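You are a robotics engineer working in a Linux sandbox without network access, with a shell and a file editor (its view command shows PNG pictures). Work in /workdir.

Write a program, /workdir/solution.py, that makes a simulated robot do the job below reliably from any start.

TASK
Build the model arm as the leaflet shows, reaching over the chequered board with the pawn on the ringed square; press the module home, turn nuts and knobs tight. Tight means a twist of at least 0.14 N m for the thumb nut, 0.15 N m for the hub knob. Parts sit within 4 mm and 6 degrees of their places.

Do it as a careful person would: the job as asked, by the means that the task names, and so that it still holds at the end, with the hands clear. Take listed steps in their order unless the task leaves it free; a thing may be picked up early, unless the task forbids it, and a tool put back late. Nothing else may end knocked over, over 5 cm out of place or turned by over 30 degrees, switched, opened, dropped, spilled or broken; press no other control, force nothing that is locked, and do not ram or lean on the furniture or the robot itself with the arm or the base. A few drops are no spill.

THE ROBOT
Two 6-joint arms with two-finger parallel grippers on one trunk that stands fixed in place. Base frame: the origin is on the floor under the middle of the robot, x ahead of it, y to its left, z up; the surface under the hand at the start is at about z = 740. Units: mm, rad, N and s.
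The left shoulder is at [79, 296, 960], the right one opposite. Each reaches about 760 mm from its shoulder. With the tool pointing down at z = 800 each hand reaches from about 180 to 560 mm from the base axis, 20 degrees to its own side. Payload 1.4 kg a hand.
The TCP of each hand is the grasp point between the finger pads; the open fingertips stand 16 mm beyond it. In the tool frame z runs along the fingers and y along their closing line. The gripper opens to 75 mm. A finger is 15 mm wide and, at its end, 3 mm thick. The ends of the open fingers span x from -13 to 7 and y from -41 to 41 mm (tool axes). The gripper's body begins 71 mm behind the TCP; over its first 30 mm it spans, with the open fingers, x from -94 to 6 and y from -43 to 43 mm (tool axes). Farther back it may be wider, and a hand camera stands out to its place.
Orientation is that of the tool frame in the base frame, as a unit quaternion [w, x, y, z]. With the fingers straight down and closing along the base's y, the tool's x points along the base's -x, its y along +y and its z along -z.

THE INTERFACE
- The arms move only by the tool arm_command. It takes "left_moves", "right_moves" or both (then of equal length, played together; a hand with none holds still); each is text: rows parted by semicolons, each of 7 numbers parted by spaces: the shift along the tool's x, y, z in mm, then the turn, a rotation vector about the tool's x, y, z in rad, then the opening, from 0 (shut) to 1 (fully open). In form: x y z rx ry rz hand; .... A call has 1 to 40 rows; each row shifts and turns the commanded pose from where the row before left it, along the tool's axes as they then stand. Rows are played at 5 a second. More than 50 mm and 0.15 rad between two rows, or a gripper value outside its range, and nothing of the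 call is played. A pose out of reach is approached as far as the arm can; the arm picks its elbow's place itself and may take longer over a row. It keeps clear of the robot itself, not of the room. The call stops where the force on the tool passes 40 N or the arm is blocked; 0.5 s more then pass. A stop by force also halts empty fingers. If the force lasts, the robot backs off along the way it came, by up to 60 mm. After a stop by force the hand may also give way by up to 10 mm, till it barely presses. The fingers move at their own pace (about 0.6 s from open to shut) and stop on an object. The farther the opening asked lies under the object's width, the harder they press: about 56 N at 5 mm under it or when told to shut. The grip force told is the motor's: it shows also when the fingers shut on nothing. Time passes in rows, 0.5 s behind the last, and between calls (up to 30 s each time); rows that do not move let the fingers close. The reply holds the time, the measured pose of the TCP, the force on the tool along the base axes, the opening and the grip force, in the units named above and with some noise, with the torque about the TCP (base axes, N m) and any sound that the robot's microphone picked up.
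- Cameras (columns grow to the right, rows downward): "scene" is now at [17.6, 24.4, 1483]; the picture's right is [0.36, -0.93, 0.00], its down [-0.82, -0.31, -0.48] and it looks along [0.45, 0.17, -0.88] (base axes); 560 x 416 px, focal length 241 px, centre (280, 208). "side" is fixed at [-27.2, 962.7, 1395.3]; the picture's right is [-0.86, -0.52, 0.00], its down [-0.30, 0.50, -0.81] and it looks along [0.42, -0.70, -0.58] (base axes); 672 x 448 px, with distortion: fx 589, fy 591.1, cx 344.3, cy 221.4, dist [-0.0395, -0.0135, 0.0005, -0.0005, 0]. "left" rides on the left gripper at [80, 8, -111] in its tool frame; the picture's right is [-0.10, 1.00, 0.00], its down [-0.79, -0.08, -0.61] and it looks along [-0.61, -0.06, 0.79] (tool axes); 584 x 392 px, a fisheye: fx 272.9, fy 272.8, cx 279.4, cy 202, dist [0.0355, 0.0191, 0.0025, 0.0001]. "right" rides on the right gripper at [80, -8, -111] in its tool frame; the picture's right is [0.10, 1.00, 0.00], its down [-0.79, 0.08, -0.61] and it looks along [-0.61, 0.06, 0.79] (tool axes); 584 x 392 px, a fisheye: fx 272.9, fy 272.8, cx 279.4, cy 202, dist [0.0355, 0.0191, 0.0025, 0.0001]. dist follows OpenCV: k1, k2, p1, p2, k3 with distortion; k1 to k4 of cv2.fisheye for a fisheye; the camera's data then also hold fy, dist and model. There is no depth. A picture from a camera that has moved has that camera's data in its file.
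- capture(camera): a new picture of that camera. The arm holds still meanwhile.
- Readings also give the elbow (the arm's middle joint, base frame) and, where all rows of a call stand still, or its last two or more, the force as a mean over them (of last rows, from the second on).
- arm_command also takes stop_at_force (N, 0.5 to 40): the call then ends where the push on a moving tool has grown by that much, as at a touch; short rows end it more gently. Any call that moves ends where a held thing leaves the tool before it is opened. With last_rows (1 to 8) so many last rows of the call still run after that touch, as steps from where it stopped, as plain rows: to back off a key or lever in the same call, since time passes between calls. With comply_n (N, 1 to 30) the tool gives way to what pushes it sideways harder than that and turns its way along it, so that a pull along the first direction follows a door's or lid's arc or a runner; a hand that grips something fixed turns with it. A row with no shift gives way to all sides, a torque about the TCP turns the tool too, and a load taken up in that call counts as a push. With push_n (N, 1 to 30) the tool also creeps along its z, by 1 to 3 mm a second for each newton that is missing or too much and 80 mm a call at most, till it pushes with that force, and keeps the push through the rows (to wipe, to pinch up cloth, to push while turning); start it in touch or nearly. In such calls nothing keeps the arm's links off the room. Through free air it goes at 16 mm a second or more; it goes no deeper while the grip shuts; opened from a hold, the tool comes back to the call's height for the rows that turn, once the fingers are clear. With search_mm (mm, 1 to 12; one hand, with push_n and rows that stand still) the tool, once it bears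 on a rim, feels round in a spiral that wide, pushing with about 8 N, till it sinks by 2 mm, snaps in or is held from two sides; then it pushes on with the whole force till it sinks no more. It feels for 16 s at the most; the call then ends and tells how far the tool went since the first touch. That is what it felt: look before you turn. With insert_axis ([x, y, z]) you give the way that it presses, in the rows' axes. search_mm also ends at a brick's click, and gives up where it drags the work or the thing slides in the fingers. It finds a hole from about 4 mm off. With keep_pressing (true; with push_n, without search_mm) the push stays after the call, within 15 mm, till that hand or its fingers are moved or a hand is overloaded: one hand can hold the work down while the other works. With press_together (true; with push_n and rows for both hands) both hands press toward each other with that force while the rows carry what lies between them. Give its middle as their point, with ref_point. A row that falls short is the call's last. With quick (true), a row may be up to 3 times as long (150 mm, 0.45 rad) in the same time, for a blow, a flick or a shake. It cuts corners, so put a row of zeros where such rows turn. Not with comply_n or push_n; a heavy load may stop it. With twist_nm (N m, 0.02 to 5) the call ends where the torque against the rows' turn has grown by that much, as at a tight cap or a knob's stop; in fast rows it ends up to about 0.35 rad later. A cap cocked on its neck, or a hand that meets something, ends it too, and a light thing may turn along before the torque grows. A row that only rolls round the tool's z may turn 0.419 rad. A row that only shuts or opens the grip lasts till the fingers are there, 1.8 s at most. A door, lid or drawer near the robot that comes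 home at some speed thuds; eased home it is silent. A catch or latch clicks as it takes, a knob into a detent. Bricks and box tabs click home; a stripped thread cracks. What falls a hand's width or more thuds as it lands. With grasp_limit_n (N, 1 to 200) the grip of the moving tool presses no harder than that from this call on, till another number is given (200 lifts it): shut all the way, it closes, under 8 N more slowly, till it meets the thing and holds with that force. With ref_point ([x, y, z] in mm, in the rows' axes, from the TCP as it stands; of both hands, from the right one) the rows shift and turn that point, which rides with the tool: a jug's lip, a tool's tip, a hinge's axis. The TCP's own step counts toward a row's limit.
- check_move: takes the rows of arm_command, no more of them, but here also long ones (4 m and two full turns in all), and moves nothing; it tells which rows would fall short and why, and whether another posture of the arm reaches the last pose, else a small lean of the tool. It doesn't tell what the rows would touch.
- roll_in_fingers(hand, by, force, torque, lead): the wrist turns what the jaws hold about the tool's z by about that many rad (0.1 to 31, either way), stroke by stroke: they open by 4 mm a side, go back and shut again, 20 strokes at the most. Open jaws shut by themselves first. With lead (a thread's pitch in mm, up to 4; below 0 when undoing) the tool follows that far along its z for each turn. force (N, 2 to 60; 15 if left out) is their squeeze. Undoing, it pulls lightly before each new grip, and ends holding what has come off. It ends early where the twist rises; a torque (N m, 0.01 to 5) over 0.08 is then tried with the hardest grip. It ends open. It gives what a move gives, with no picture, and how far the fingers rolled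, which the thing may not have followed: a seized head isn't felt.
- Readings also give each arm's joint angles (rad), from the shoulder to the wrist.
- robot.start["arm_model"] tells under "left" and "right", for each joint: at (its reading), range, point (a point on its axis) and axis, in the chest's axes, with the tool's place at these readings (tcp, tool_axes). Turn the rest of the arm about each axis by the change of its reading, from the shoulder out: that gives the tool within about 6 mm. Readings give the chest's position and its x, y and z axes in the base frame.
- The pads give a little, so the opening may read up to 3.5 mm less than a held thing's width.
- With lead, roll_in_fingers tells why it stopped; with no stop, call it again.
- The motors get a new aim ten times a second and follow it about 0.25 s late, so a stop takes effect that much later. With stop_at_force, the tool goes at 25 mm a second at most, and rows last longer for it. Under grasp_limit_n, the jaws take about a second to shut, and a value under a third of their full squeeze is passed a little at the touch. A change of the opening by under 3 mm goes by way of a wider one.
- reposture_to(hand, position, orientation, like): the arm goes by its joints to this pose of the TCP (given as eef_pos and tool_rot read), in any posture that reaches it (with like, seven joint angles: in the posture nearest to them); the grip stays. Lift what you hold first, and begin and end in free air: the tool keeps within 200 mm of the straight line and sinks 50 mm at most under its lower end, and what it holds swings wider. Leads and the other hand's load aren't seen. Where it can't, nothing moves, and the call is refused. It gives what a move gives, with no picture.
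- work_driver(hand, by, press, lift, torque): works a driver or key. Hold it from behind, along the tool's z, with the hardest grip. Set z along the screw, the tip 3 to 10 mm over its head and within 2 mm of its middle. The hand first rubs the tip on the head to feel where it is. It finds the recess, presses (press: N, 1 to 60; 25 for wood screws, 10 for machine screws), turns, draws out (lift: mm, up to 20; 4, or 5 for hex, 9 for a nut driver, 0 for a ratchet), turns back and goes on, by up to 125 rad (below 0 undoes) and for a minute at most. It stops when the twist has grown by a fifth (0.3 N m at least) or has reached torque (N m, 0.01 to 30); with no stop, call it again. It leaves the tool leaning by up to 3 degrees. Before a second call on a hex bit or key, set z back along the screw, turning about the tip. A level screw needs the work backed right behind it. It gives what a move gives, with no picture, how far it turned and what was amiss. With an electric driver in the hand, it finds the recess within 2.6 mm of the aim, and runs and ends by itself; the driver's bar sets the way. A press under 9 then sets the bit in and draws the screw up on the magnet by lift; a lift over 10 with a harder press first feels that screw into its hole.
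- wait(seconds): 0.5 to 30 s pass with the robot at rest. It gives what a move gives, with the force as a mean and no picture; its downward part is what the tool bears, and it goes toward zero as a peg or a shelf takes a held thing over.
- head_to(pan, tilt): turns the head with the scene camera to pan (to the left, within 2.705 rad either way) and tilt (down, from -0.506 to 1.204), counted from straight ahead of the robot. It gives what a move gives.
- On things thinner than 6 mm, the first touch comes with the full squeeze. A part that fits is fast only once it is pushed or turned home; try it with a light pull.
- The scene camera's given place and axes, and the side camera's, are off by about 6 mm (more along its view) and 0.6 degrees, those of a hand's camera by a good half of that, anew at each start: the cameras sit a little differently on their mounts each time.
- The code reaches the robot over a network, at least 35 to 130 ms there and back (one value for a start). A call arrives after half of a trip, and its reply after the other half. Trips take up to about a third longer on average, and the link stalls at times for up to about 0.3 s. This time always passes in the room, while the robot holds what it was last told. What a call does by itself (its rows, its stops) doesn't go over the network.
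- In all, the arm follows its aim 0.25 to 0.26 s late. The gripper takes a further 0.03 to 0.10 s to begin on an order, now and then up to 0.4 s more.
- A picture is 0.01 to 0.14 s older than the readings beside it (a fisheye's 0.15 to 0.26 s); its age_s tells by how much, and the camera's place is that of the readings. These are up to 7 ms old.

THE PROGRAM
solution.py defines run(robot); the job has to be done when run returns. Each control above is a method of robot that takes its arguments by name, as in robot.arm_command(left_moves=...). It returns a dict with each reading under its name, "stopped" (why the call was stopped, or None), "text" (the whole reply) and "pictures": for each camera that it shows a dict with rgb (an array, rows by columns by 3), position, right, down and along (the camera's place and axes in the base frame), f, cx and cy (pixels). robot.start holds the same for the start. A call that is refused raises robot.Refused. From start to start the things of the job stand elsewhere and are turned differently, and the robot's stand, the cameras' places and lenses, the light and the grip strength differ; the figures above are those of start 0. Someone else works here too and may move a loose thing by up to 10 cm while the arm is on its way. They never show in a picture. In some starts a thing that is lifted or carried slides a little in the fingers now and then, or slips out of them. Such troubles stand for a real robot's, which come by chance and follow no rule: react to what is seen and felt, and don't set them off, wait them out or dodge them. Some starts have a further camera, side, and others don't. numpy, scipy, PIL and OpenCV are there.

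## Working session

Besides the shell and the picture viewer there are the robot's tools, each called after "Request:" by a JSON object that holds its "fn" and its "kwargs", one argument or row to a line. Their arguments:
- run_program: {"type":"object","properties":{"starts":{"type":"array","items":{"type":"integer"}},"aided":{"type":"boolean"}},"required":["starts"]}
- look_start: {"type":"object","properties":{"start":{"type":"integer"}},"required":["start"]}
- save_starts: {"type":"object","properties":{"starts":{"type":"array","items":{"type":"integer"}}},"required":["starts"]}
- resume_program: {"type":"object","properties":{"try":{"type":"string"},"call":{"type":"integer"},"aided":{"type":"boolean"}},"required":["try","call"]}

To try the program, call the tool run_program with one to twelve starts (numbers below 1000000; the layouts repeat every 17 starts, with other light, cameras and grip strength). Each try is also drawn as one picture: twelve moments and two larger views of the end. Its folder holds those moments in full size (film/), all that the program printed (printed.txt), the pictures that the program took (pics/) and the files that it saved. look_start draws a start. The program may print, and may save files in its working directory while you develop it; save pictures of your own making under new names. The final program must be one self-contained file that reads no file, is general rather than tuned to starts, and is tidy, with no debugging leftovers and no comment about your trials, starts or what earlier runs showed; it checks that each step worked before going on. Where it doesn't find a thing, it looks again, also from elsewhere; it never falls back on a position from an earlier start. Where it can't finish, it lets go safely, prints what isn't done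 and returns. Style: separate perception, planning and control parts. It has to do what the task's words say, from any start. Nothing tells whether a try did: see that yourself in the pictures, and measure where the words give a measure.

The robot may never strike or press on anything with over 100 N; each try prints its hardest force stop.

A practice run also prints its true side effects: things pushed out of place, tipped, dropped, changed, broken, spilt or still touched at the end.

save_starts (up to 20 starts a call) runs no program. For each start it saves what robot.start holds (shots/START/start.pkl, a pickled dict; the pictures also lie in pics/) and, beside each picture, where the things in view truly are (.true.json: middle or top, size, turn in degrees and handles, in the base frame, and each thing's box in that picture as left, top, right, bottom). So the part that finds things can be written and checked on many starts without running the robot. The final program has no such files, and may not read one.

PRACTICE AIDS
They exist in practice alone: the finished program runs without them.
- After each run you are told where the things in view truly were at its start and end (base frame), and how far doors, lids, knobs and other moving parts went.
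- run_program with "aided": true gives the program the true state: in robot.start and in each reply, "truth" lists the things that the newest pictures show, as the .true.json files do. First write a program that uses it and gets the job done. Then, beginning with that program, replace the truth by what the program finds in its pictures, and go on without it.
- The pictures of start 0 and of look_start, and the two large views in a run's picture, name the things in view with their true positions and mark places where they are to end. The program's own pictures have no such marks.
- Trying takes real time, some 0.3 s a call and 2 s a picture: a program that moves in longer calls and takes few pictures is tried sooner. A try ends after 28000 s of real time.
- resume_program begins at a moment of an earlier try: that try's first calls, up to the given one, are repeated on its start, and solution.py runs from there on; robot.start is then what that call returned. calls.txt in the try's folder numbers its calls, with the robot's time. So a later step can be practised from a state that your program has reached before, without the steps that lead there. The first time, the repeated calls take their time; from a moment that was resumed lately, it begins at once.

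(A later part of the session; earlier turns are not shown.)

```bash
cd /workdir; cat src/c_hand.py src/c_kit.py; cat dev.py; cat t54.py
```

```text
# The robot's hand, in its tool frame. A finger's cross-sections are given as z,
# x of the back edge, and y of the inner and outer face beyond half the opening.
FINGER_FRONT = 6.6
FINGER_SECTIONS = ((15.8, -7, 0.3, 3.2), (-8, -29, 0.8, 6.9), (-36, -55, 2, 18.5),
                   (-58, -92, 2.5, 22), (-72, -92, 2.5, 22))
FINGERTIP = 16.0
FULL_OPENING = 75.0


def hand_shape(opening):
    solids = [[(x, side * (opening / 2 + y), z) for z, back, *faces in pair
               for x in (FINGER_FRONT, back) for y in faces]
              for side in (-1, 1) for pair in itertools.pairwise(FINGER_SECTIONS)]
    return Shape(solids) + block(-43, 0, 102, 90, -101, -58)


@cache
def hand_hull(opening):
    """The hand with its camera and wrist, and some room round all but the fingers."""
    camera = Shape([[(x, y, z) for y in (-26, 26)
                     for x, z in ((90, -98), (110, -124), (84, -144), (64, -118))]])
    return joined([hand_shape(opening), block(-43, 0, 112, 100, -105, -55), camera,
                   block(30, 0, 100, 36, -140, -114), block(-48, 0, 84, 80, -215, -105)])


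def finger_outline(opening):
    """The edges of the fingers that their own camera sees against the table."""
    segments = (((-4.1, -0.8, 13), (-42.5, 2.2, -22), 1), ((6.6, 3.14, 13), (6.6, 6.17, -4), 2),
                ((6.6, 7.65, -12), (6.6, 19.3, -40), 1), ((6.6, 0.94, 15.3), (6.6, 2.14, 15.3), 6))
    apart = np.array([0, opening / 2, 0])
    return joined(line((start + apart) * (1, side, 1), (end + apart) * (1, side, 1), weight)
                  for side in (-1, 1) for start, end, weight in segments)
@dataclass(frozen=True)
class Grip:
    """Two faces to hold a part by: their middle, the line between them and the tips' height.

    For more reach the jaws may come down askew and bring the part round as they
    shut: by `swing` about the vertical and by `roll` about the faces' length.
    """
    x: float
    y: float
    across: str
    width: float
    tip: float
    cost: float = 0.0
    swing: float = 0.0
    roll: float = 0.0


@dataclass(eq=False)
class Kind:
    """A kind of part; `turns` is how often it looks the same in a full turn."""
    shape: Shape
    turns: int
    colours: tuple
    grips: tuple = ()


def bar_grips(across, width, places):
    """Grips across a bar at places along it, of which the first is the best."""
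    return tuple(Grip(place * (across == "y"), place * (across == "x"), across, width, 1.2,
                      abs(place - places[0]) / 50 + np.sqrt(abs(swing) / 30) + 0.8 * abs(roll),
                      swing * DEG, roll * 3.3 / (width + 3))
                 for place in places for swing in range(-48, 49, 12) for roll in (0, -1, 1))


def hub_holes(z):
    return hole(0, 0, z, 5.5) + joined(hole(x, y, z, 4.6) for x, y in four(8.45, 8.45))


# A colour is a range of hue (degrees), of saturation and of brightness, with the table as grey 1.
GREY = ((-180, 360), (0, 0.2), (0.55, 9))
BLACK = ((-180, 360), (0, 0.25), (0, 0.6))
WOOD = ((15, 48), (0.3, 0.75), (0.4, 9))
YELLOW = ((36, 62), (0.4, 1), (0.4, 9))
ORANGE = ((5, 28), (0.5, 1), (0.4, 9))
RED = ((-20, 12), (0.3, 1), (0.3, 9))
PURPLE = ((255, 310), (0.25, 1), (0.2, 9))
BLUE = ((200, 240), (0.3, 1), (0.2, 9))
GREEN = ((120, 170), (0.3, 1), (0.2, 9))

ROUND = 24
BOARD_TOP = 20.0
SHOULDER_X, SHOULDER_Y, POST_Y = -90.0, 47.0, 33.0
BASEBOARD = Kind(
    box(0, 0, 309.5, 189.4, 2.5, 19.3, 0.5) + chequer(67, -11, 20.1, 18)
    + rectangle(67, -11, 20.1, 157.7, 157.7, outside=1)
    + pocket(SHOULDER_X - 10, SHOULDER_Y, 43.2, 23.2, 2.65, 20, 39.8)
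    + pocket(-42, -45.1, 33.7, 59.7, 2.45, 20, 26.5)
    + joined(cylinder(SHOULDER_X, SHOULDER_Y + y, 11.8, 20, 54.9)
             + pin(SHOULDER_X, SHOULDER_Y + y, 5, 54.9, 74) for y in (-POST_Y, POST_Y))
    + joined(cylinder(x - 110.1, y - 53, 7.5, 20, 24.5) + pin(x - 110.1, y - 53, 4.6, 24.5, 31, top=3.2)
             for x, y in four(26, 16)),
    1, (WOOD, RED))
PAWN = Kind(
    cone(0, 0, 0, 3, 13.6, 13.6) + circle(0, 0, 0.5, 13.6) + cone(0, 0, 4, 14, 10.4, 5.4)
    + cone(0, 0, 14.3, 16, 8.8, 8.8, 0.5) + cone(0, 0, 19, 22.5, 8.6, 8.6)
    + cone(0, 0, 22.5, 25, 8, 4, 0.3) + circle(0, 0, 21.8, 8.4),
    ROUND, (BLACK,), (Grip(0, 0, "y", 9, 10),))
BATTERY = Kind(
    box(0, 0, 32, 58, 0, 18.3) + joined(line((-15, y, 18.3), (15, y, 18.3)) for y in (-11.8, 11.8)),
    2, (YELLOW, BLACK), (Grip(0, 0, "x", 32, 9.5), Grip(0, 0, "y", 58, 9.5, 0.2)))
DRIVER_BOARD = Kind(
    box(0, 0, 62, 42, 0, 1.6, rounding=2) + joined(hole(x, y, 1.6, 4.8) for x, y in four(26, 16))
    + box(8, 0, 15.7, 7.8, 1.6, 7.8) + box(-24.5, 0, 8.9, 17.9, 1.6, 14.8)
    + cylinder(-12, 12, 7.2, 1.6, 13),
    1, (BLUE, GREEN), (Grip(8, 0, "y", 8, 2.5), Grip(-24.5, 0, "y", 18, 5, 0.2),
                       Grip(8, 0, "x", 16, 2.5, 0.3), Grip(-24.5, 0, "x", 9, 5, 0.3)))
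MODULE = Kind(
    box(0, 0, 22.4, 14.5, 0, 18) + rectangle(0, 0, 18, 14.3, 10.3, outside=-1),
    2, (RED,), (Grip(0, 0, "y", 15, 7), Grip(0, 0, "x", 22, 7, 0.1)))
SERVO_SHAPE = (
    box(0, 0, 39.9, 20, 0, 35) + box(0, 0, 54, 18.2, 24.5, 26.8) + cylinder(10, 0, 15.6, 35, 43)
    + box(10, 0, 7.8, 7.8, 43, 50.7) + pin(10, 0, 5, 50.7, 72, 2)
    + joined(circle(x, y, 26.8, 3.1) for x, y in four(23.7, 4.8)))
SERVO_GRIPS = (Grip(0, 0, "y", 20, 23.5), Grip(0, 0, "x", 54, 19, 0.4), Grip(10, 0, "any", 5, 54, 0.9))
SHOULDER_SERVO = Kind(SERVO_SHAPE, 1, (BLACK,), SERVO_GRIPS)
ELBOW_SERVO = Kind(SERVO_SHAPE, 1, (BLUE,), SERVO_GRIPS)
CLAMP_BAR = Kind(
    box(0, 0, 24.7, 87.8, 0, 6.8, rounding=5) + hole(0, 0, 6.8, 17.2)
    + hole(0, -POST_Y, 6.8, 5.75) + hole(0, POST_Y, 6.8, 5.75),
    2, (GREY,), bar_grips("x", 25, (0, -22, 22)))
THUMB_NUT = Kind(cylinder(0, 0, 20.4, 3, 14.2) + hole(0, 0, 14.2, 4.9) + block(0, 0, 9, 9, 0, 3),
                 ROUND, (YELLOW,), (Grip(0, 0, "y", 21, 5),))
HORN = Kind(
    cylinder(0, 0, 33.9, 0, 8.8) + rectangle(0, 0, 8.8, 7.8, 7.8, 3)
    + joined(pin(x, y, 4.1, 8.8, 15.3) for x, y in four(8.48, 8.48)),
    4, (GREY,), (Grip(0, 0, "any", 34, 1.2),))
UPPER_ARM = Kind(
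    box(34, 0, 220, 31.2, 0, 7, rounding=4) + pocket(120, 0, 43.1, 23.1, 2.7, 7, 27) + hub_holes(7)
    + cylinder(-58, 0, 29.4, 7, 11.2) + pin(-58, 0, 7.8, 11.2, 47),
    1, (ORANGE,), bar_grips("y", 31, (20, 0, 45, -25, 70)) + (Grip(-58, 0, "any", 8, 15, 1.2),))
HUB_KNOB = Kind(cylinder(0, 0, 25, 0.6, 14.2) + hole(0, 0, 14.2, 5) + block(0, 0, 9, 9, 0, 0.6),
                ROUND, (BLACK,), (Grip(0, 0, "y", 25, 4),))
COUNTERWEIGHT = Kind(cylinder(0, 0, 30.3, 0, 14.6) + hole(0, 0, 14.6, 8.1),
                     ROUND, (YELLOW,), (Grip(0, 0, "y", 30, 4),))
FOREARM = Kind(
    box(19.4, 0, 162, 29.2, 0, 7.1, rounding=4) + pocket(85, 0, 23.4, 17.5, 2.6, 7.1, 17.6)
    + pocket(-45, 0, 25.8, 14.9, 2, 7.1, 16.4) + hub_holes(7.1),
    1, (GREEN,), bar_grips("y", 29, (15, 0, 50)))
MODEL_GRIPPER = Kind(
    box(0, 0, 27.6, 21.7, 75, 88.1) + box(0, 0, 20, 14.8, 45, 75) + block(0, 0, 20, 14, 0, 45)
    + cylinder(0, 0, 10.9, 88.1, 91.2) + pin(0, 0, 4, 91.2, 102, top=3.4),
    2, (BLACK,), (Grip(0, 0, "y", 22, 78.5), Grip(0, 0, "x", 28, 78.5)))
STAND_SHAPE = box(0, 0, 60, 60, 0, 6.3) + pocket(0, 0, 24.6, 18.6, 7.2, 6.3, 61)
STAND_FLOOR, STAND_DEPTH = 8.0, 53.0
LOADED_STAND = Kind(STAND_SHAPE + MODEL_GRIPPER.shape.at(level_pose(z=STAND_FLOOR)), 2, (WOOD,))
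FINGER_SERVO = Kind(
    box(0, 0, 23, 11.9, 0, 22.7) + cylinder(0, 0, 10.9, 22.7, 25.8) + pin(0, 0, 4, 25.8, 37, top=3.4),
    2, (PURPLE,), (Grip(0, 0, "y", 12, 12.5), Grip(0, 0, "x", 23, 12.5, 0.1),
                  Grip(0, 0, "any", 4, 28, 0.9)))
PUSH_ROD = Kind(
    box(0, 0, 142, 12, 0, 6.6, rounding=3) + hole(-65, 0, 6.6, 4.8) + hole(65, 0, 6.6, 4.8),
    2, (GREY,), bar_grips("y", 12, (0, -25, 25, -55, 55)))


@dataclass(eq=False)
class Step:
    """A part and its seat on an earlier one, which it first meets `entry` above the seat.

    A part that is pressed or screwed home slides down only till `drive` above its seat.
    `hurdle` is how much higher than the entry it has to pass on its way there.
    """
    name: str
    kind: Kind
    base: str
    seat: np.ndarray
    entry: float
    landmarks: tuple = ()
    drive: float = 0.0
    hurdle: float = 0.0
    pins: tuple = ()


BOARD = "baseboard"
SCREWED = (THUMB_NUT, HUB_KNOB)
LINKS = (UPPER_ARM, FOREARM)
SHOULDER_PARTS = ("clamp bar", "shoulder servo")
ELBOW_PARTS = ("upper arm", "elbow servo")
STEPS = (
    Step("pawn", PAWN, BOARD, level_pose(40, -38, BOARD_TOP), 0),
    Step("battery", BATTERY, BOARD, level_pose(-42, -45, BOARD_TOP), 6.5),
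    Step("driver board", DRIVER_BOARD, BOARD, level_pose(-110, -53, 25), 6),
    Step("module", MODULE, "driver board", level_pose(8, 0, 1.8), 6, ("driver board",), drive=2),
    Step("shoulder servo", SHOULDER_SERVO, BOARD, level_pose(SHOULDER_X - 10, SHOULDER_Y, BOARD_TOP), 20),
    Step("clamp bar", CLAMP_BAR, BOARD, level_pose(SHOULDER_X, SHOULDER_Y, 55.4), 18.6, hurdle=18),
    Step("first thumb nut", THUMB_NUT, BOARD, level_pose(SHOULDER_X, SHOULDER_Y + POST_Y, 62.2), 11.8,
         drive=5.3),
    Step("second thumb nut", THUMB_NUT, BOARD, level_pose(SHOULDER_X, SHOULDER_Y - POST_Y, 62.2), 11.8,
         drive=5.3),
    Step("shoulder horn", HORN, "shoulder servo", level_pose(10, 0, 43.5), 28.5, SHOULDER_PARTS),
    Step("upper arm", UPPER_ARM, "shoulder servo", level_pose(10, 0, 53.1), 18.9,
         (*SHOULDER_PARTS, "shoulder horn")),
    Step("shoulder knob", HUB_KNOB, "shoulder servo", level_pose(10, 0, 60.2), 11.8,
         ("upper arm", "shoulder servo"), drive=5.3),
    Step("first counterweight", COUNTERWEIGHT, "upper arm", level_pose(-58, 0, 12), 35, ("upper arm",)),
    Step("second counterweight", COUNTERWEIGHT, "upper arm", level_pose(-58, 0, 27), 20, ("upper arm",)),
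    Step("elbow servo", ELBOW_SERVO, "upper arm", level_pose(120, 0, 7), 20, ("upper arm",)),
    Step("elbow horn", HORN, "elbow servo", level_pose(10, 0, 43.5), 28.5, ELBOW_PARTS),
    Step("forearm", FOREARM, "elbow servo", level_pose(10, 0, 53.1, -90 * DEG), 18.9,
         (*ELBOW_PARTS, "elbow horn")),
    Step("elbow knob", HUB_KNOB, "elbow servo", level_pose(10, 0, 60.2), 11.8, ("forearm", *ELBOW_PARTS),
         drive=5.3),
    Step("model gripper", MODEL_GRIPPER, "forearm", level_pose(85, 0, -57.2), 75, ("forearm",)),
    Step("finger servo", FINGER_SERVO, "forearm", level_pose(-45, 0, 7.4), 9, ("forearm",)),
    Step("push rod", PUSH_ROD, "forearm", level_pose(20, 0, 34.2), 10.4,
         ("forearm", "finger servo", "model gripper"), pins=("finger servo", "model gripper")),
)
STEP_OF = {step.name: step for step in STEPS}


def leaflet_pose(thing):
    """The pose on the baseboard that the leaflet shows for a part."""
    return np.eye(4) if thing == BOARD else leaflet_pose(STEP_OF[thing].base) @ STEP_OF[thing].seat


LEAFLET_SHAPE = (box(149, 0, 298, 422, -3, 0, 0) + rectangle(149, 0, 0, 298, 422)).at(
    make_pose(axes=rotation((0, -64 * DEG, 0))))
import glob,pickle,os,sys,time,json
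os.environ.setdefault('OPENBLAS_NUM_THREADS','1')
for _f in sorted(glob.glob('/workdir/src/*.py')): exec(compile(open(_f).read(),_f,'exec'))
from mont import mont
np.set_printoptions(suppress=True,precision=2,linewidth=170)
def shots(f):
    o=[];h=open(f,'rb')
    while True:
        try:o.append(pickle.load(h))
        except Exception: return o
def overlay(view,shapes,others=None,size=500,pad=12,gamma=0.7,box_=None):
    others=others or Shape()
    px=[view.visible_edges(s,others)[1] for s in shapes]; a=np.concatenate(px)
    if len(a)==0: a=np.array([[0,0],[583,391.]])
    c=(a.min(0)+a.max(0))/2; h=(a.max(0)-a.min(0)).max()/2+pad
    if box_ is not None: c,h=np.array(box_[:2],float),box_[2]
    s=size/(2*h); M=np.array([[s,0,size/2-s*c[0]],[0,s,size/2-s*c[1]]])
    im=cv2.warpAffine(view.image,M,(size,size),flags=cv2.INTER_CUBIC)
    im=np.ascontiguousarray((255*(im.clip(0,255)/255)**gamma).astype(np.uint8)[...,::-1])
    for p,col in zip(px,[(0,255,0),(255,0,255),(255,255,0),(0,0,255)]*9):
        for u in p@M[:,:2].T+M[:,2]: cv2.circle(im,tuple(np.rint(u*16).astype(int)),12,col,-1,cv2.LINE_AA,4)
    return im
def sv(step): return np.r_[step[:3],step[3:]/DEG].round(2)
def record(d):
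    R=shots(d+'/rec.pkl'); fs=sorted((int(os.path.basename(f).split('_')[0]),f) for f in glob.glob(d+'/pics/*.png'))
    caps=[c for c in R if c['name']=='capture']
    for c,(i,f) in zip(caps,fs[len(fs)-len(caps):]): c['file']=f
    return pickle.load(open(d+'/start.pkl','rb')),R
def picture(d,c):
    (k,p),=c['reply']['pictures'].items(); return k,dict(p,rgb=cv2.imread(c['file'])[...,::-1])

_LOG={}
def log(*a):
    a=[str(x).replace('np.float64','') if isinstance(x,list) else x for x in a]
    if 'f' in _LOG:
        R=_LOG['R']; print('%d t%.0f'%(R.n,R.last['t']),*[np.round(x,2) if isinstance(x,float) else ('['+' '.join('%.1f'%y for y in x)+']') if isinstance(x,np.ndarray) and x.ndim==1 else x for x in a],file=_LOG['f'],flush=True)
def note_fit(view,thing,fit):
    if 'g' in _LOG: pickle.dump((_LOG['R'].n,thing,view.pose,fit.pose,fit.support,view.hand.solids),_LOG['g']); _LOG['g'].flush()
def start_log(robot):
    from rec import Rec
    R=Rec(robot); _LOG.update(R=R,f=open('log.txt','w'),g=open('fits.pkl','wb'),h=open('errs.pkl','wb')); R.log=log; return R

OPT={}
TRUE_NAME={BOARD:'chequered baseboard','pawn':'model pawn','battery':'battery pack','shoulder horn':'servo horn','elbow horn':'servo horn','first counterweight':'counterweight','second counterweight':'counterweight'}
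def truth_of(b,thing):
    T=[t for t in b.robot.truth if t['name']==TRUE_NAME.get(thing,thing)]
    m=transform(b.belief.pose(thing),b.world.shapes[thing].middle)
    return min(T,key=lambda t:norm(m-t['centre'])) if T else None
def check(b,thing,show=True):
    """Logs belief minus truth, both relative to the baseboard."""
    if 'f' not in _LOG or not getattr(b.robot,'truth',None) or thing not in b.world.shapes: return
    t,tb=truth_of(b,thing),truth_of(b,BOARD)
    if not t or not tb: return
    if thing==BOARD: return log('   truth board',tb['centre'],tb['yaw'],tb['tilt'])
    B=b.belief.pose(BOARD); TB=level_pose(*tb['centre'][:2],740,tb['yaw']*DEG)
    P=TB@inverse(B)@b.belief.pose(thing); m=transform(P,b.world.shapes[thing].middle); k=[s for s in STEPS if s.name==thing][0].kind
    e=np.r_[m-t['centre'],wrap(yaw_of(P)/DEG-t['yaw'],360/k.turns)*(k.turns!=ROUND)]
    ray=unit(transform(b.belief.pose(thing),b.world.shapes[thing].middle)-b.belief.pose(CAMERAS[b.side])[:3,3])
    pickle.dump((b.robot.n,thing,b.held==thing,e,ray,t,tb),_LOG['h']); _LOG['h'].flush()
    if show: log('   truth',thing,'err',e,'in board',transform(inverse(TB),t['centre']),'yaw',wrap(t['yaw']-tb['yaw'],360),'tilt',t['tilt'],'board',tb['centre'][:2],tb['yaw'])
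def save_state(b,i):
    r=b.robot; b.robot=b.arms.robot=None
    pickle.dump((i,b.__dict__),open('state_%d.pkl'%r.n,'wb')); b.robot=b.arms.robot=r; log('STATE',r.n,i)
def load_state(f,R):
    i,d=pickle.load(open(f,'rb')); b=Builder.__new__(Builder); b.__dict__.update(d); b.robot=b.arms.robot=R
    SH={s.name:s.kind.shape for s in STEPS}|{BOARD:BASEBOARD.shape,STAND:STAND_SHAPE}
    b.world.shapes={k:SH[k] for k in b.world.shapes}; return i,b
from fake import *
def setup(n,off=None):
    f=Fake(n); b=Builder(f); w=b.world
    B,L,F,cl,w.table=pickle.load(open('v/found%d.pkl'%n,'rb')); w.add(BOARD,BASEBOARD.shape,B,on_table(1,1)); w.scenery=LEAFLET_SHAPE.at(L)+Shape(cl); dev.find_parts=lambda *a:[(getattr(dev,k),P) for k,P in F]; dev.TableMap=lambda *a:0; w.find([],STEPS)
    tb=[t for t in f.start['truth'] if 'cheq' in t['name']][0]; W=level_pose(*(np.array(tb['centre'][:2])-B[:2,3]))
    for k in w.shapes: b.belief.poses[k]=W@b.belief.poses[k]
    w.scenery=w.scenery.at(W)
    if off:
        for s in SIDES: b.belief.errors[s][3]=off*DEG; b.belief.errors[s][18]=off*3.85; b.belief.errors[s][20]=-off*.8
    return b
if __name__=='__main__':
    b=setup(5); P=b.belief.pose('push rod'); print(P[:3,3],yaw_of(P)/DEG,b.belief.pose(BOARD)[:3,3],yaw_of(b.belief.pose(BOARD))/DEG,b.world.scenery.solids[0].round())
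    pl=b.planner('push rod')
    for s in SIDES:
        re=b.belief.reach(s); print(s,[norm((transform(P,(x,0,0))-re.arm.base)[:2]).round() for x in (-71,0,71)])
    for roll in (0,45,90,115):
        o=[]
        for lean in (30,40,50,55,60,65):
            ax=leaning_axes(lean*DEG)@rotation((0,0,roll*DEG)); H=hand_hull(0).corners@ax.T; tip=H[H[:,2].argsort()]; tips=(hand_hull(0).corners[:,2]>15)
            ok=H[~tips,2].min()-H[tips,2].min()
            r=max([r for r in range(500,800,2) if re.margin(make_pose(re.arm.base*(1,1,0)+(r,0,741-H[tips,2].min()),ax))>.02],default=0)
            o.append('%d:%d(%d)'%(lean,r+H[tips,0].mean(),ok))
        print(roll,o)
```

```bash
cd /workdir; cat src/a_geometry.py src/b_shapes.py src/e_belief.py
```

```text
"""Builds the model arm kit on its chequered baseboard with a two-armed robot.

Lengths are in mm and angles in rad. A pose is a 4 x 4 matrix. The frame of a
part has its origin under the part's middle or hub, with z up.

The file has five parts: geometry, the kit, perception, planning and control.
"""
import contextlib
import itertools
from dataclasses import dataclass
from functools import cache, cached_property

import cv2
import numpy as np
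from scipy.spatial import ConvexHull

cv2.setNumThreads(1)

# =============================================================================
# Geometry
# =============================================================================

DEG = np.pi / 180
UP = np.array([0.0, 0.0, 1.0])


def norm(v):
    return np.linalg.norm(v, axis=-1)


def unit(v):
    v = np.asarray(v, float)
    return v / (norm(v)[..., None] + 1e-12)


def wrap(angle, period=2 * np.pi):
    return (angle + period / 2) % period - period / 2


def rotation(vector):
    return cv2.Rodrigues(np.asarray(vector, float))[0]


def rotation_vector(matrix):
    skew = np.array([matrix[2, 1] - matrix[1, 2], matrix[0, 2] - matrix[2, 0],
                     matrix[1, 0] - matrix[0, 1]]) / 2
    cosine = (np.trace(matrix[:3, :3]) - 1) / 2
    if cosine < -0.99:
        return cv2.Rodrigues(np.ascontiguousarray(matrix[:3, :3]))[0].ravel()
    return unit(skew) * np.arctan2(norm(skew), cosine)


def orthonormal(matrix):
    u, _, vt = np.linalg.svd(matrix)
    return u @ vt


def make_pose(position=(0, 0, 0), axes=None):
    pose = np.eye(4)
    pose[:3, 3] = position
    if axes is not None:
        pose[:3, :3] = axes
    return pose


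def level_pose(x=0.0, y=0.0, z=0.0, yaw=0.0):
    return make_pose((x, y, z), rotation((0, 0, yaw)))


def quaternion_pose(position, quaternion):
    w, *vector = quaternion
    return make_pose(position, rotation(unit(vector) * 2 * np.arctan2(norm(vector), w)))


def inverse(pose):
    return make_pose(-pose[:3, 3] @ pose[:3, :3], pose[:3, :3].T)


def transform(pose, points):
    return np.asarray(points, float) @ pose[:3, :3].T + pose[:3, 3]


def yaw_of(pose):
    return np.arctan2(pose[1, 0] - pose[0, 1], pose[0, 0] + pose[1, 1])


def tilt_of(pose):
    return np.arccos(np.clip(pose[2, 2], -1, 1))


def levelled(pose):
    return level_pose(*pose[:3, 3], yaw_of(pose))


def shifted(pose, shift):
    return make_pose(pose[:3, 3] + shift, pose[:3, :3])


def raised(pose, height):
    return shifted(pose, UP * height)


def turned(pose, vector, pivot):
    """The pose after a turn by a rotation vector about a point."""
    turn = rotation(vector)
    return make_pose(pivot - turn @ pivot, turn) @ pose


def stepped(pose, step):
    """The pose after a shift and a turn about its own origin, both in outer axes."""
    return make_pose(pose[:3, 3] + step[:3], rotation(step[3:]) @ pose[:3, :3])


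def step_between(start, end):
    return np.r_[end[:3, 3] - start[:3, 3], rotation_vector(end[:3, :3] @ start[:3, :3].T)]


def step_carrier(lever):
    """Matrix that refers a small step to a point which lies `lever` farther on."""
    x, y, z = lever
    carrier = np.eye(6)
    carrier[:3, 3:] = (0, z, -y), (-z, 0, x), (y, -x, 0)
    return carrier


def spread(shift, turn_deg, axes=None):
    """Covariance of a step, from standard deviations along and about some axes."""
    sigma = np.r_[np.ones(3) * shift, np.ones(3) * turn_deg * DEG]
    basis = np.kron(np.eye(2), np.eye(3) if axes is None else axes[:3, :3])
    return basis @ np.diag(sigma ** 2) @ basis.T
# =============================================================================
# The kit: shapes of the parts
# =============================================================================

EDGE_SPACING = 1.6
PLANES_PER_SOLID = 14


class Shape:
    """Convex solids, with the edges by which a camera can tell where they are.

    An edge sample is a row of: point (3), tangent (3), direction to the
    brighter side or zeros (3), weight. A cone is a row of: the middles of its
    two ends (6), their radii (2), weight; its outline depends on the view.
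    """

    def __init__(self, solids=(), edges=(), cones=()):
        self.solids = [np.asarray(corners, float) for corners in solids]
        self.edges = np.reshape(edges, (-1, 10))
        self.cones = np.reshape(cones, (-1, 9))

    def __add__(self, other):
        return joined([self, other])

    @cached_property
    def planes(self):
        """For each solid the rows (n, d) such that n.x + d <= 0 inside."""
        planes = np.tile([0.0, 0.0, 0.0, -1e3], (len(self.solids), PLANES_PER_SOLID, 1))
        for rows, corners in zip(planes, self.solids):
            faces = np.unique(ConvexHull(corners).equations.round(4), axis=0)
            rows[:len(faces)] = faces
        return planes

    @cached_property
    def corners(self):
        return np.concatenate(self.solids)

    @cached_property
    def bounds(self):
        """For each solid its lowest and highest coordinates."""
        return np.reshape([(c.min(0), c.max(0)) for c in self.solids], (-1, 2, 3))

    @cached_property
    def height(self):
        return self.corners[:, 2].max()

    @cached_property
    def middle(self):
        return (self.corners.min(0) + self.corners.max(0)) / 2

    @cached_property
    def radius(self):
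        return norm((self.corners - self.middle)[:, :2]).max()

    @cached_property
    def skeleton(self):
        """Points along the edges of the solids, each of which joins two rings of corners."""
        rings = [np.stack(np.split(corners, 2)) for corners in self.solids]
        start = np.concatenate([np.r_[ring[0], ring[1], ring[0]] for ring in rings])
        end = np.concatenate([np.r_[*np.roll(ring, 1, 1), ring[1]] for ring in rings])
        counts = np.ceil(norm(end - start) / 5).clip(1, 40).astype(int)
        edge = np.repeat(np.arange(len(counts)), counts)
        share = (np.cumsum(counts)[edge] - np.arange(len(edge))) / counts[edge]
        return start[edge] + (end - start)[edge] * share[:, None]

    def at(self, pose):
        axes = pose[:3, :3].T
        edges, cones = self.edges, self.cones
        moved = Shape([transform(pose, corners) for corners in self.solids],
                      np.c_[transform(pose, edges[:, :3]), edges[:, 3:6] @ axes,
                            edges[:, 6:9] @ axes, edges[:, 9]],
                      np.c_[transform(pose, cones[:, :3]), transform(pose, cones[:, 3:6]),
                            cones[:, 6:]])
        moved.planes = self.planes @ inverse(pose)
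        return moved

    def edges_from(self, eye):
        """All edge samples, with the outlines that the cones show to this eye."""
        foot, top = self.cones[:, :3], self.cones[:, 3:6]
        foot_radius, top_radius, weight = self.cones[:, 6:].T
        length, axis = norm(top - foot), unit(top - foot)
        along = ((eye - foot) * axis).sum(1)
        across = eye - foot - along[:, None] * axis
        cosine = (foot_radius + (top_radius - foot_radius) * along / length) / (norm(across) + 1e-9)
        counts = np.where(np.abs(cosine) < 0.9, np.maximum(length / EDGE_SPACING - 0.37, 1), 0).astype(int)
        cone = np.repeat(np.arange(len(counts)), counts)
        share = ((np.cumsum(counts)[cone] - np.arange(len(cone))) / (counts[cone] + 1))[:, None]
        rows = [self.edges]
        for side in (-1, 1):
            sine = side * np.sqrt(np.maximum(1 - cosine ** 2, 0))
            out = cosine[:, None] * unit(across) + sine[:, None] * np.cross(axis, unit(across))
            start = (foot + out * foot_radius[:, None])[cone]
            span = (top + out * top_radius[:, None])[cone] - start
            rows.append(np.c_[start + share * span, unit(span), 0 * span, weight[cone]])
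        return np.concatenate(rows)

    def hides(self, points, eye, margin):
        """Which points the solids, grown by a margin, hide from the eye."""
        to_solid = self.bounds.mean(1) - eye
        reach = norm(self.bounds[:, 1] - self.bounds[:, 0]) / 2 + 2 * abs(margin)
        passing = (to_solid ** 2).sum(1) - (unit(points - eye) @ to_solid.T) ** 2
        point, solid = np.nonzero(passing < reach ** 2)
        planes = self.planes[solid]
        at_point = np.einsum("nkj,nj->nk", planes[..., :3], points[point]) + planes[..., 3] - margin
        at_eye = (self.planes @ np.r_[eye, 1])[solid] - margin
        crossing = at_point / (at_point - at_eye + 1e-12)
        enters = np.where(at_point > 0, np.where(at_eye > 0, 2, crossing), 0).max(1)
        leaves = np.where(at_eye > 0, crossing, 1).min(1).clip(max=1)
        return np.isin(np.arange(len(points)), point[enters < leaves])

    def clearance(self, points, enough):
        """A lower bound of the least distance of the points from the solids, up to `enough`."""
        least = enough
        close = ((self.bounds[:, 0] < points.max(0) + enough)
                 & (self.bounds[:, 1] > points.min(0) - enough)).all(1)
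        for planes, (low, high) in zip(self.planes[close], self.bounds[close]):
            near = points[((points > low - enough) & (points < high + enough)).all(1)]
            if len(near):
                least = min(least, (near @ planes[:, :3].T + planes[:, 3]).max(1).min())
        return least

    def gap(self, other, pose, enough):
        """The distance, up to `enough`, from another shape that has this pose."""
        points = transform(pose, other.skeleton)
        least = self.clearance(points, enough)
        near = ((self.skeleton > points.min(0) - enough) & (self.skeleton < points.max(0) + enough)).all(1)
        if least > 0 and near.any():
            return other.clearance(transform(inverse(pose), self.skeleton[near]), least)
        return least


def joined(shapes):
    shapes = list(shapes) or [Shape()]
    whole = Shape([corners for shape in shapes for corners in shape.solids],
                  np.concatenate([shape.edges for shape in shapes]),
                  np.concatenate([shape.cones for shape in shapes]))
    whole.planes = np.concatenate([shape.planes for shape in shapes])
    return whole


def line(start, end, weight=1.0, brighter=(0, 0, 0), spacing=EDGE_SPACING):
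    start, end = np.asarray(start, float), np.asarray(end, float)
    length = norm(end - start)
    count = int(np.clip(length / spacing - 0.37, 1, 24 + length / 12.1))
    points = start + np.outer(np.arange(1, count + 1) / (count + 1), end - start)
    return Shape(edges=np.c_[points, np.tile(np.r_[unit(end - start), brighter, weight],
                                             (count, 1))])


def circle(x, y, z, diameter, weight=1.0, outside=0):
    """A level circle; `outside` is 1 where it is brighter outside, -1 where darker."""
    count = max(10, int(np.pi * diameter / EDGE_SPACING))
    angle = np.arange(count) * 2 * np.pi / count
    out = np.c_[np.cos(angle), np.sin(angle), np.zeros(count)]
    return Shape(edges=np.c_[(x, y, z) + out * diameter / 2, np.cross(UP, out), out * outside,
                             np.full(count, weight)])


def rectangle_corners(x, y, z, length, width):
    return np.array([(x + a * length / 2, y + b * width / 2, z)
                     for a, b in ((1, 1), (-1, 1), (-1, -1), (1, -1))])


def rectangle(x, y, z, length, width, weight=1.0, outside=0, rounding=0.0):
    corners = rectangle_corners(x, y, z, length, width)
    sides = zip(corners, np.roll(corners, -1, 0))
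    return joined(line(a + unit(b - a) * rounding, b - unit(b - a) * rounding, weight,
                       np.cross(unit(b - a), UP) * outside) for a, b in sides)


def block(x, y, length, width, low, high):
    """A box without edges."""
    return Shape([np.r_[rectangle_corners(x, y, low, length, width),
                        rectangle_corners(x, y, high, length, width)]])


def box(x, y, length, width, low, high, weight=1.0, rounding=0.0):
    shape = (block(x, y, length, width, low, high)
             + rectangle(x, y, high, length, width, weight, rounding=rounding)
             + rectangle(x, y, low, length, width, weight / 2, rounding=rounding))
    if not rounding:
        shape += joined(line(corner, corner + UP * (high - low), weight)
                        for corner in rectangle_corners(x, y, low, length, width))
    return shape


def pocket(x, y, length, width, wall, low, high):
    """Four walls round an opening of this length and width."""
    outer = box(x, y, length + 2 * wall, width + 2 * wall, low, high)
    shape = Shape(edges=outer.edges) + rectangle(x, y, high, length, width)
    for side in (-1, 1):
        shape += block(x + side * (length + wall) / 2, y, wall, width + 2 * wall, low, high)
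        shape += block(x, y + side * (width + wall) / 2, length + 2 * wall, wall, low, high)
    return shape


def cone(x, y, low, high, low_diameter, high_diameter, weight=1.0):
    angle = np.arange(12) * np.pi / 6
    out = np.c_[np.cos(angle), np.sin(angle), np.zeros(12)]
    return Shape([np.r_[(x, y, low) + out * low_diameter / 2,
                        (x, y, high) + out * high_diameter / 2]],
                 cones=[x, y, low, x, y, high, low_diameter / 2, high_diameter / 2, weight])


def cylinder(x, y, diameter, low, high, weight=1.0):
    return (cone(x, y, low, high, diameter, diameter, weight)
            + circle(x, y, high, diameter, weight) + circle(x, y, low, diameter, weight / 2))


def pin(x, y, diameter, low, high, weight=1.0, top=None):
    """A rod that stands on something; `top` is the diameter of its end, if it tapers."""
    return (cone(x, y, low, high - 0.3, diameter, top or diameter, weight)
            + circle(x, y, high - 0.2, (top or diameter) - 0.3, weight / 2))


def hole(x, y, z, diameter):
    return circle(x, y, z, diameter, 1.5)


def four(x, y):
    return itertools.product((-x, x), (-y, y))


def chequer(x, y, z, square):
    """The lines between the squares of a chessboard with its middle at x, y."""
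    shapes = []
    for row, column in itertools.product(range(8), range(1, 8)):
        sign = 1 if (row + column) % 2 else -1
        a, b = (column - 4) * square, (row - 4) * square
        shapes.append(line((x + a, y + b, z), (x + a, y + b + square, z), 2, (sign, 0, 0), 5))
        shapes.append(line((x + b, y + a, z), (x + b + square, y + a, z), 2, (0, sign, 0), 5))
    return joined(shapes)
# =============================================================================
# Perception: where the hands and the parts are believed to be
# =============================================================================

SIDES = ("left", "right")

# How far an arm's true pose may be from its reading, as standard deviations.
JOINT_OFFSET = np.array([0.5, 0.7, 0.7, 3.0, 2.2, 2.4]) * DEG
JOINT_SAG = np.array([0.01, 0.1, 0.2, 0.8, 0.8, 0.5]) * DEG
JOINT_PLAY = np.array([0.08, 0.03, 0.03, 0.04, 0.06, 0.06]) * DEG
BASE_ERROR = np.r_[14, 7, 8, np.array([0.4, 1.0, 0.5]) * DEG]
LOCAL_ERROR = np.r_[0.6, 0.6, 0.6, np.full(3, 0.11) * DEG]
FLEX_ERROR = np.array([0.04, 0.03])
LENGTH_ERROR = 4.0
ARM_ERRORS = np.r_[JOINT_OFFSET, JOINT_SAG, JOINT_PLAY, BASE_ERROR, FLEX_ERROR, LENGTH_ERROR,
                   LOCAL_ERROR]
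USUAL_FLEX = 0.12  # mm that the links yield, unseen by the motors, to 1 N from below
PLAY_TRAVEL = 0.004
MID_REACH_ERROR = 2.0  # in the middle of its reach an arm reads the tool's place this well


@dataclass
class Posture:
    """An arm as its motors tell it; `play` is the way (-1 to 1) that each joint went last."""
    pose: np.ndarray
    joints: np.ndarray
    play: np.ndarray
    force: np.ndarray


class Belief:
    """A Kalman filter over the errors of the arms' readings and the poses of things.

    A thing's pose is kept in the base frame or, if it rides on a hand as a
    camera or a held part does, in that hand's tool frame.
    """

    def __init__(self, kinematics):
        self.kinematics = kinematics
        self.postures, self.poses, self.carriers = {}, {}, {}
        self.errors = {side: np.zeros(len(ARM_ERRORS)) for side in SIDES}
        self.rows = {side: np.arange(len(ARM_ERRORS)) + i * len(ARM_ERRORS)
                     for i, side in enumerate(SIDES)}
        self.covariance = np.diag(np.tile(ARM_ERRORS, 2) ** 2)
        self._tools = {}
        for side, arm in kinematics.items():
            middle = arm.pose_at(0, 370, 930, 0)
            rates = np.zeros((3, len(self.covariance)))
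            rates[:, self.rows[side]] = self._true_tool(side, Posture(middle, arm.joints(middle), 0, 0 * UP))[1][:3]
            shared = rates @ self.covariance
            self.covariance -= shared.T @ np.linalg.solve(shared @ rates.T + np.eye(3) * MID_REACH_ERROR ** 2, shared)

    def _true_tool(self, side, posture):
        """The tool's true pose at a posture, and its step per unit of each of the arm's errors."""
        arm = self.kinematics[side]
        offset, sag, play, others = np.split(self.errors[side], [6, 12, 18])
        _, load, nominal = arm.jacobian_and_load(posture.joints)
        jacobian, _, bent = arm.jacobian_and_load(posture.joints + offset + sag * load
                                                  + play * posture.play)
        tool = bent @ inverse(nominal) @ posture.pose
        shifts = np.c_[posture.force * (1, 1, 0), posture.force * UP, tool[:3, 2]]
        rest = np.c_[step_carrier(tool[:3, 3] - arm.base), np.eye(6, 3) @ shifts, np.eye(6)]
        return (stepped(raised(tool, USUAL_FLEX * posture.force[2]), rest @ others),
                np.c_[jacobian, jacobian * load, jacobian * posture.play, rest])

    def _posture_after(self, side, pose, joints, force):
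        last = self.postures.get(side, Posture(pose, joints, np.zeros(6), force))
        play = (last.play + (joints - last.joints) / PLAY_TRAVEL).clip(-1, 1)
        return Posture(pose, joints, play, force)

    def arm_moved(self, side, pose, joints, force=np.zeros(3)):
        posture = self._posture_after(side, pose, joints, force)
        step = step_between(self.postures.get(side, posture).pose, pose)
        travel = norm(step[:3]) + 150 * norm(step[3:])
        kept = np.exp(-travel / 200 - 0.03 * min(travel, 1))
        local = self.rows[side][-6:]
        self.errors[side][-6:] *= kept
        self.covariance[local] *= kept
        self.covariance[:, local] *= kept
        self.covariance[local, local] += (1 - kept ** 2) * LOCAL_ERROR ** 2
        self.postures[side] = posture
        self._tools[side] = self._true_tool(side, posture)

    def tool(self, side, posture=None):
        return (self._true_tool(side, posture) if posture else self._tools[side])[0]

    def reading_for(self, side, tool):
        """The pose that the arm will read when its tool truly has this pose."""
        reading = stepped(tool, step_between(self.tool(side), self.postures[side].pose))
        for _ in range(2):
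            joints = self.kinematics[side].joints(reading)
            if not np.isnan(joints).any():
                posture = self._posture_after(side, reading, joints, np.zeros(3))
                reading = stepped(reading, step_between(self.tool(side, posture), tool))
        return reading

    def reach(self, side):
        """The arm's kinematics, corrected by the larger of its errors."""
        arm = self.kinematics[side]
        offset, sag, _, base, _, length, _ = np.split(self.errors[side], [6, 12, 18, 24, 26, 27])
        return Reach(arm, offset + sag * arm.jacobian_and_load(self.postures[side].joints)[1],
                     shifted(turned(np.eye(4), base[3:], arm.base), base[:3]), level_pose(z=length[0]))

    def pose(self, thing):
        side = self.carriers.get(thing)
        return self.tool(side) @ self.poses[thing] if side else self.poses[thing]

    def _rates(self, thing, point):
        """The step of a thing or a hand, referred to a point, per unit of each state."""
        rates = np.zeros((6, len(self.covariance)))
        if thing in SIDES:
            lever = point - self.tool(thing)[:3, 3]
            rates[:, self.rows[thing]] = step_carrier(lever) @ self._tools[thing][1]
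        elif thing is not None:
            side = self.carriers.get(thing)
            axes = self.tool(side)[:3, :3] if side else np.eye(3)
            rates = self._rates(side, point)
            rates[:, self.rows[thing]] = (step_carrier(point - self.pose(thing)[:3, 3])
                                          @ np.kron(np.eye(2), axes))
        return rates

    def put(self, thing, pose, doubt, moves_with=None, carrier=None):
        """Sets a thing's pose in the base frame; it shares the error of `moves_with`."""
        if thing not in self.rows:
            self.rows[thing] = len(self.covariance) + np.arange(6)
            self.covariance = np.pad(self.covariance, (0, 6))
        frame = self.tool(carrier) if carrier else np.eye(4)
        to_frame = np.kron(np.eye(2), frame[:3, :3].T)
        rates = to_frame @ (self._rates(moves_with, pose[:3, 3]) - self._rates(carrier, pose[:3, 3]))
        rows = self.rows[thing]
        self.covariance[rows] = rates @ self.covariance
        self.covariance[:, rows] = self.covariance @ rates.T
        self.covariance[np.ix_(rows, rows)] += to_frame @ doubt @ to_frame.T
        self.poses[thing], self.carriers[thing] = inverse(frame) @ pose, carrier

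    def loosen(self, things, doubt, pivot=None):
        """The things may have moved, as one, by a step with this covariance about a point."""
        pivot = self.pose(things[0])[:3, 3] if pivot is None else pivot
        effect = np.zeros((len(self.covariance), 6))
        for thing in things:
            side = self.carriers.get(thing)
            axes = self.tool(side)[:3, :3] if side else np.eye(3)
            effect[self.rows[thing]] = (np.kron(np.eye(2), axes.T)
                                        @ step_carrier(self.pose(thing)[:3, 3] - pivot))
        self.covariance += effect @ doubt @ effect.T

    def doubt(self, thing, observer):
        """Covariance of the thing's pose relative to a camera, a hand or another thing."""
        point = self.pose(thing)[:3, 3]
        rates = self._rates(thing, point) - self._rates(observer, point)
        return rates @ self.covariance @ rates.T

    def learn(self, thing, observer, doubt_before, pose, doubt_after):
        """Takes in a better estimate of the thing's pose as the observer finds it."""
        point = self.pose(thing)[:3, 3]
        rates = self._rates(thing, point) - self._rates(observer, point)
        gain = np.linalg.solve(doubt_before, rates @ self.covariance).T
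        change = gain @ step_between(self.pose(thing), pose)
        self.covariance -= gain @ (doubt_before - doubt_after) @ gain.T
        self.covariance = (self.covariance + self.covariance.T) / 2
        for key, rows in self.rows.items():
            if key in SIDES:
                self.errors[key] += change[rows]
                self._tools[key] = self._true_tool(key, self.postures[key])
            else:
                self.poses[key] = stepped(self.poses[key], change[rows])

    def measure(self, thing, observer, pose, noise):
        """Takes in a measurement of the thing's pose relative to the observer."""
        before = self.doubt(thing, observer) + spread(0.01, 0.01)
        gain = before @ np.linalg.inv(before + noise)
        found = stepped(self.pose(thing), gain @ step_between(self.pose(thing), pose))
        self.learn(thing, observer, before, found, before - gain @ before)
```

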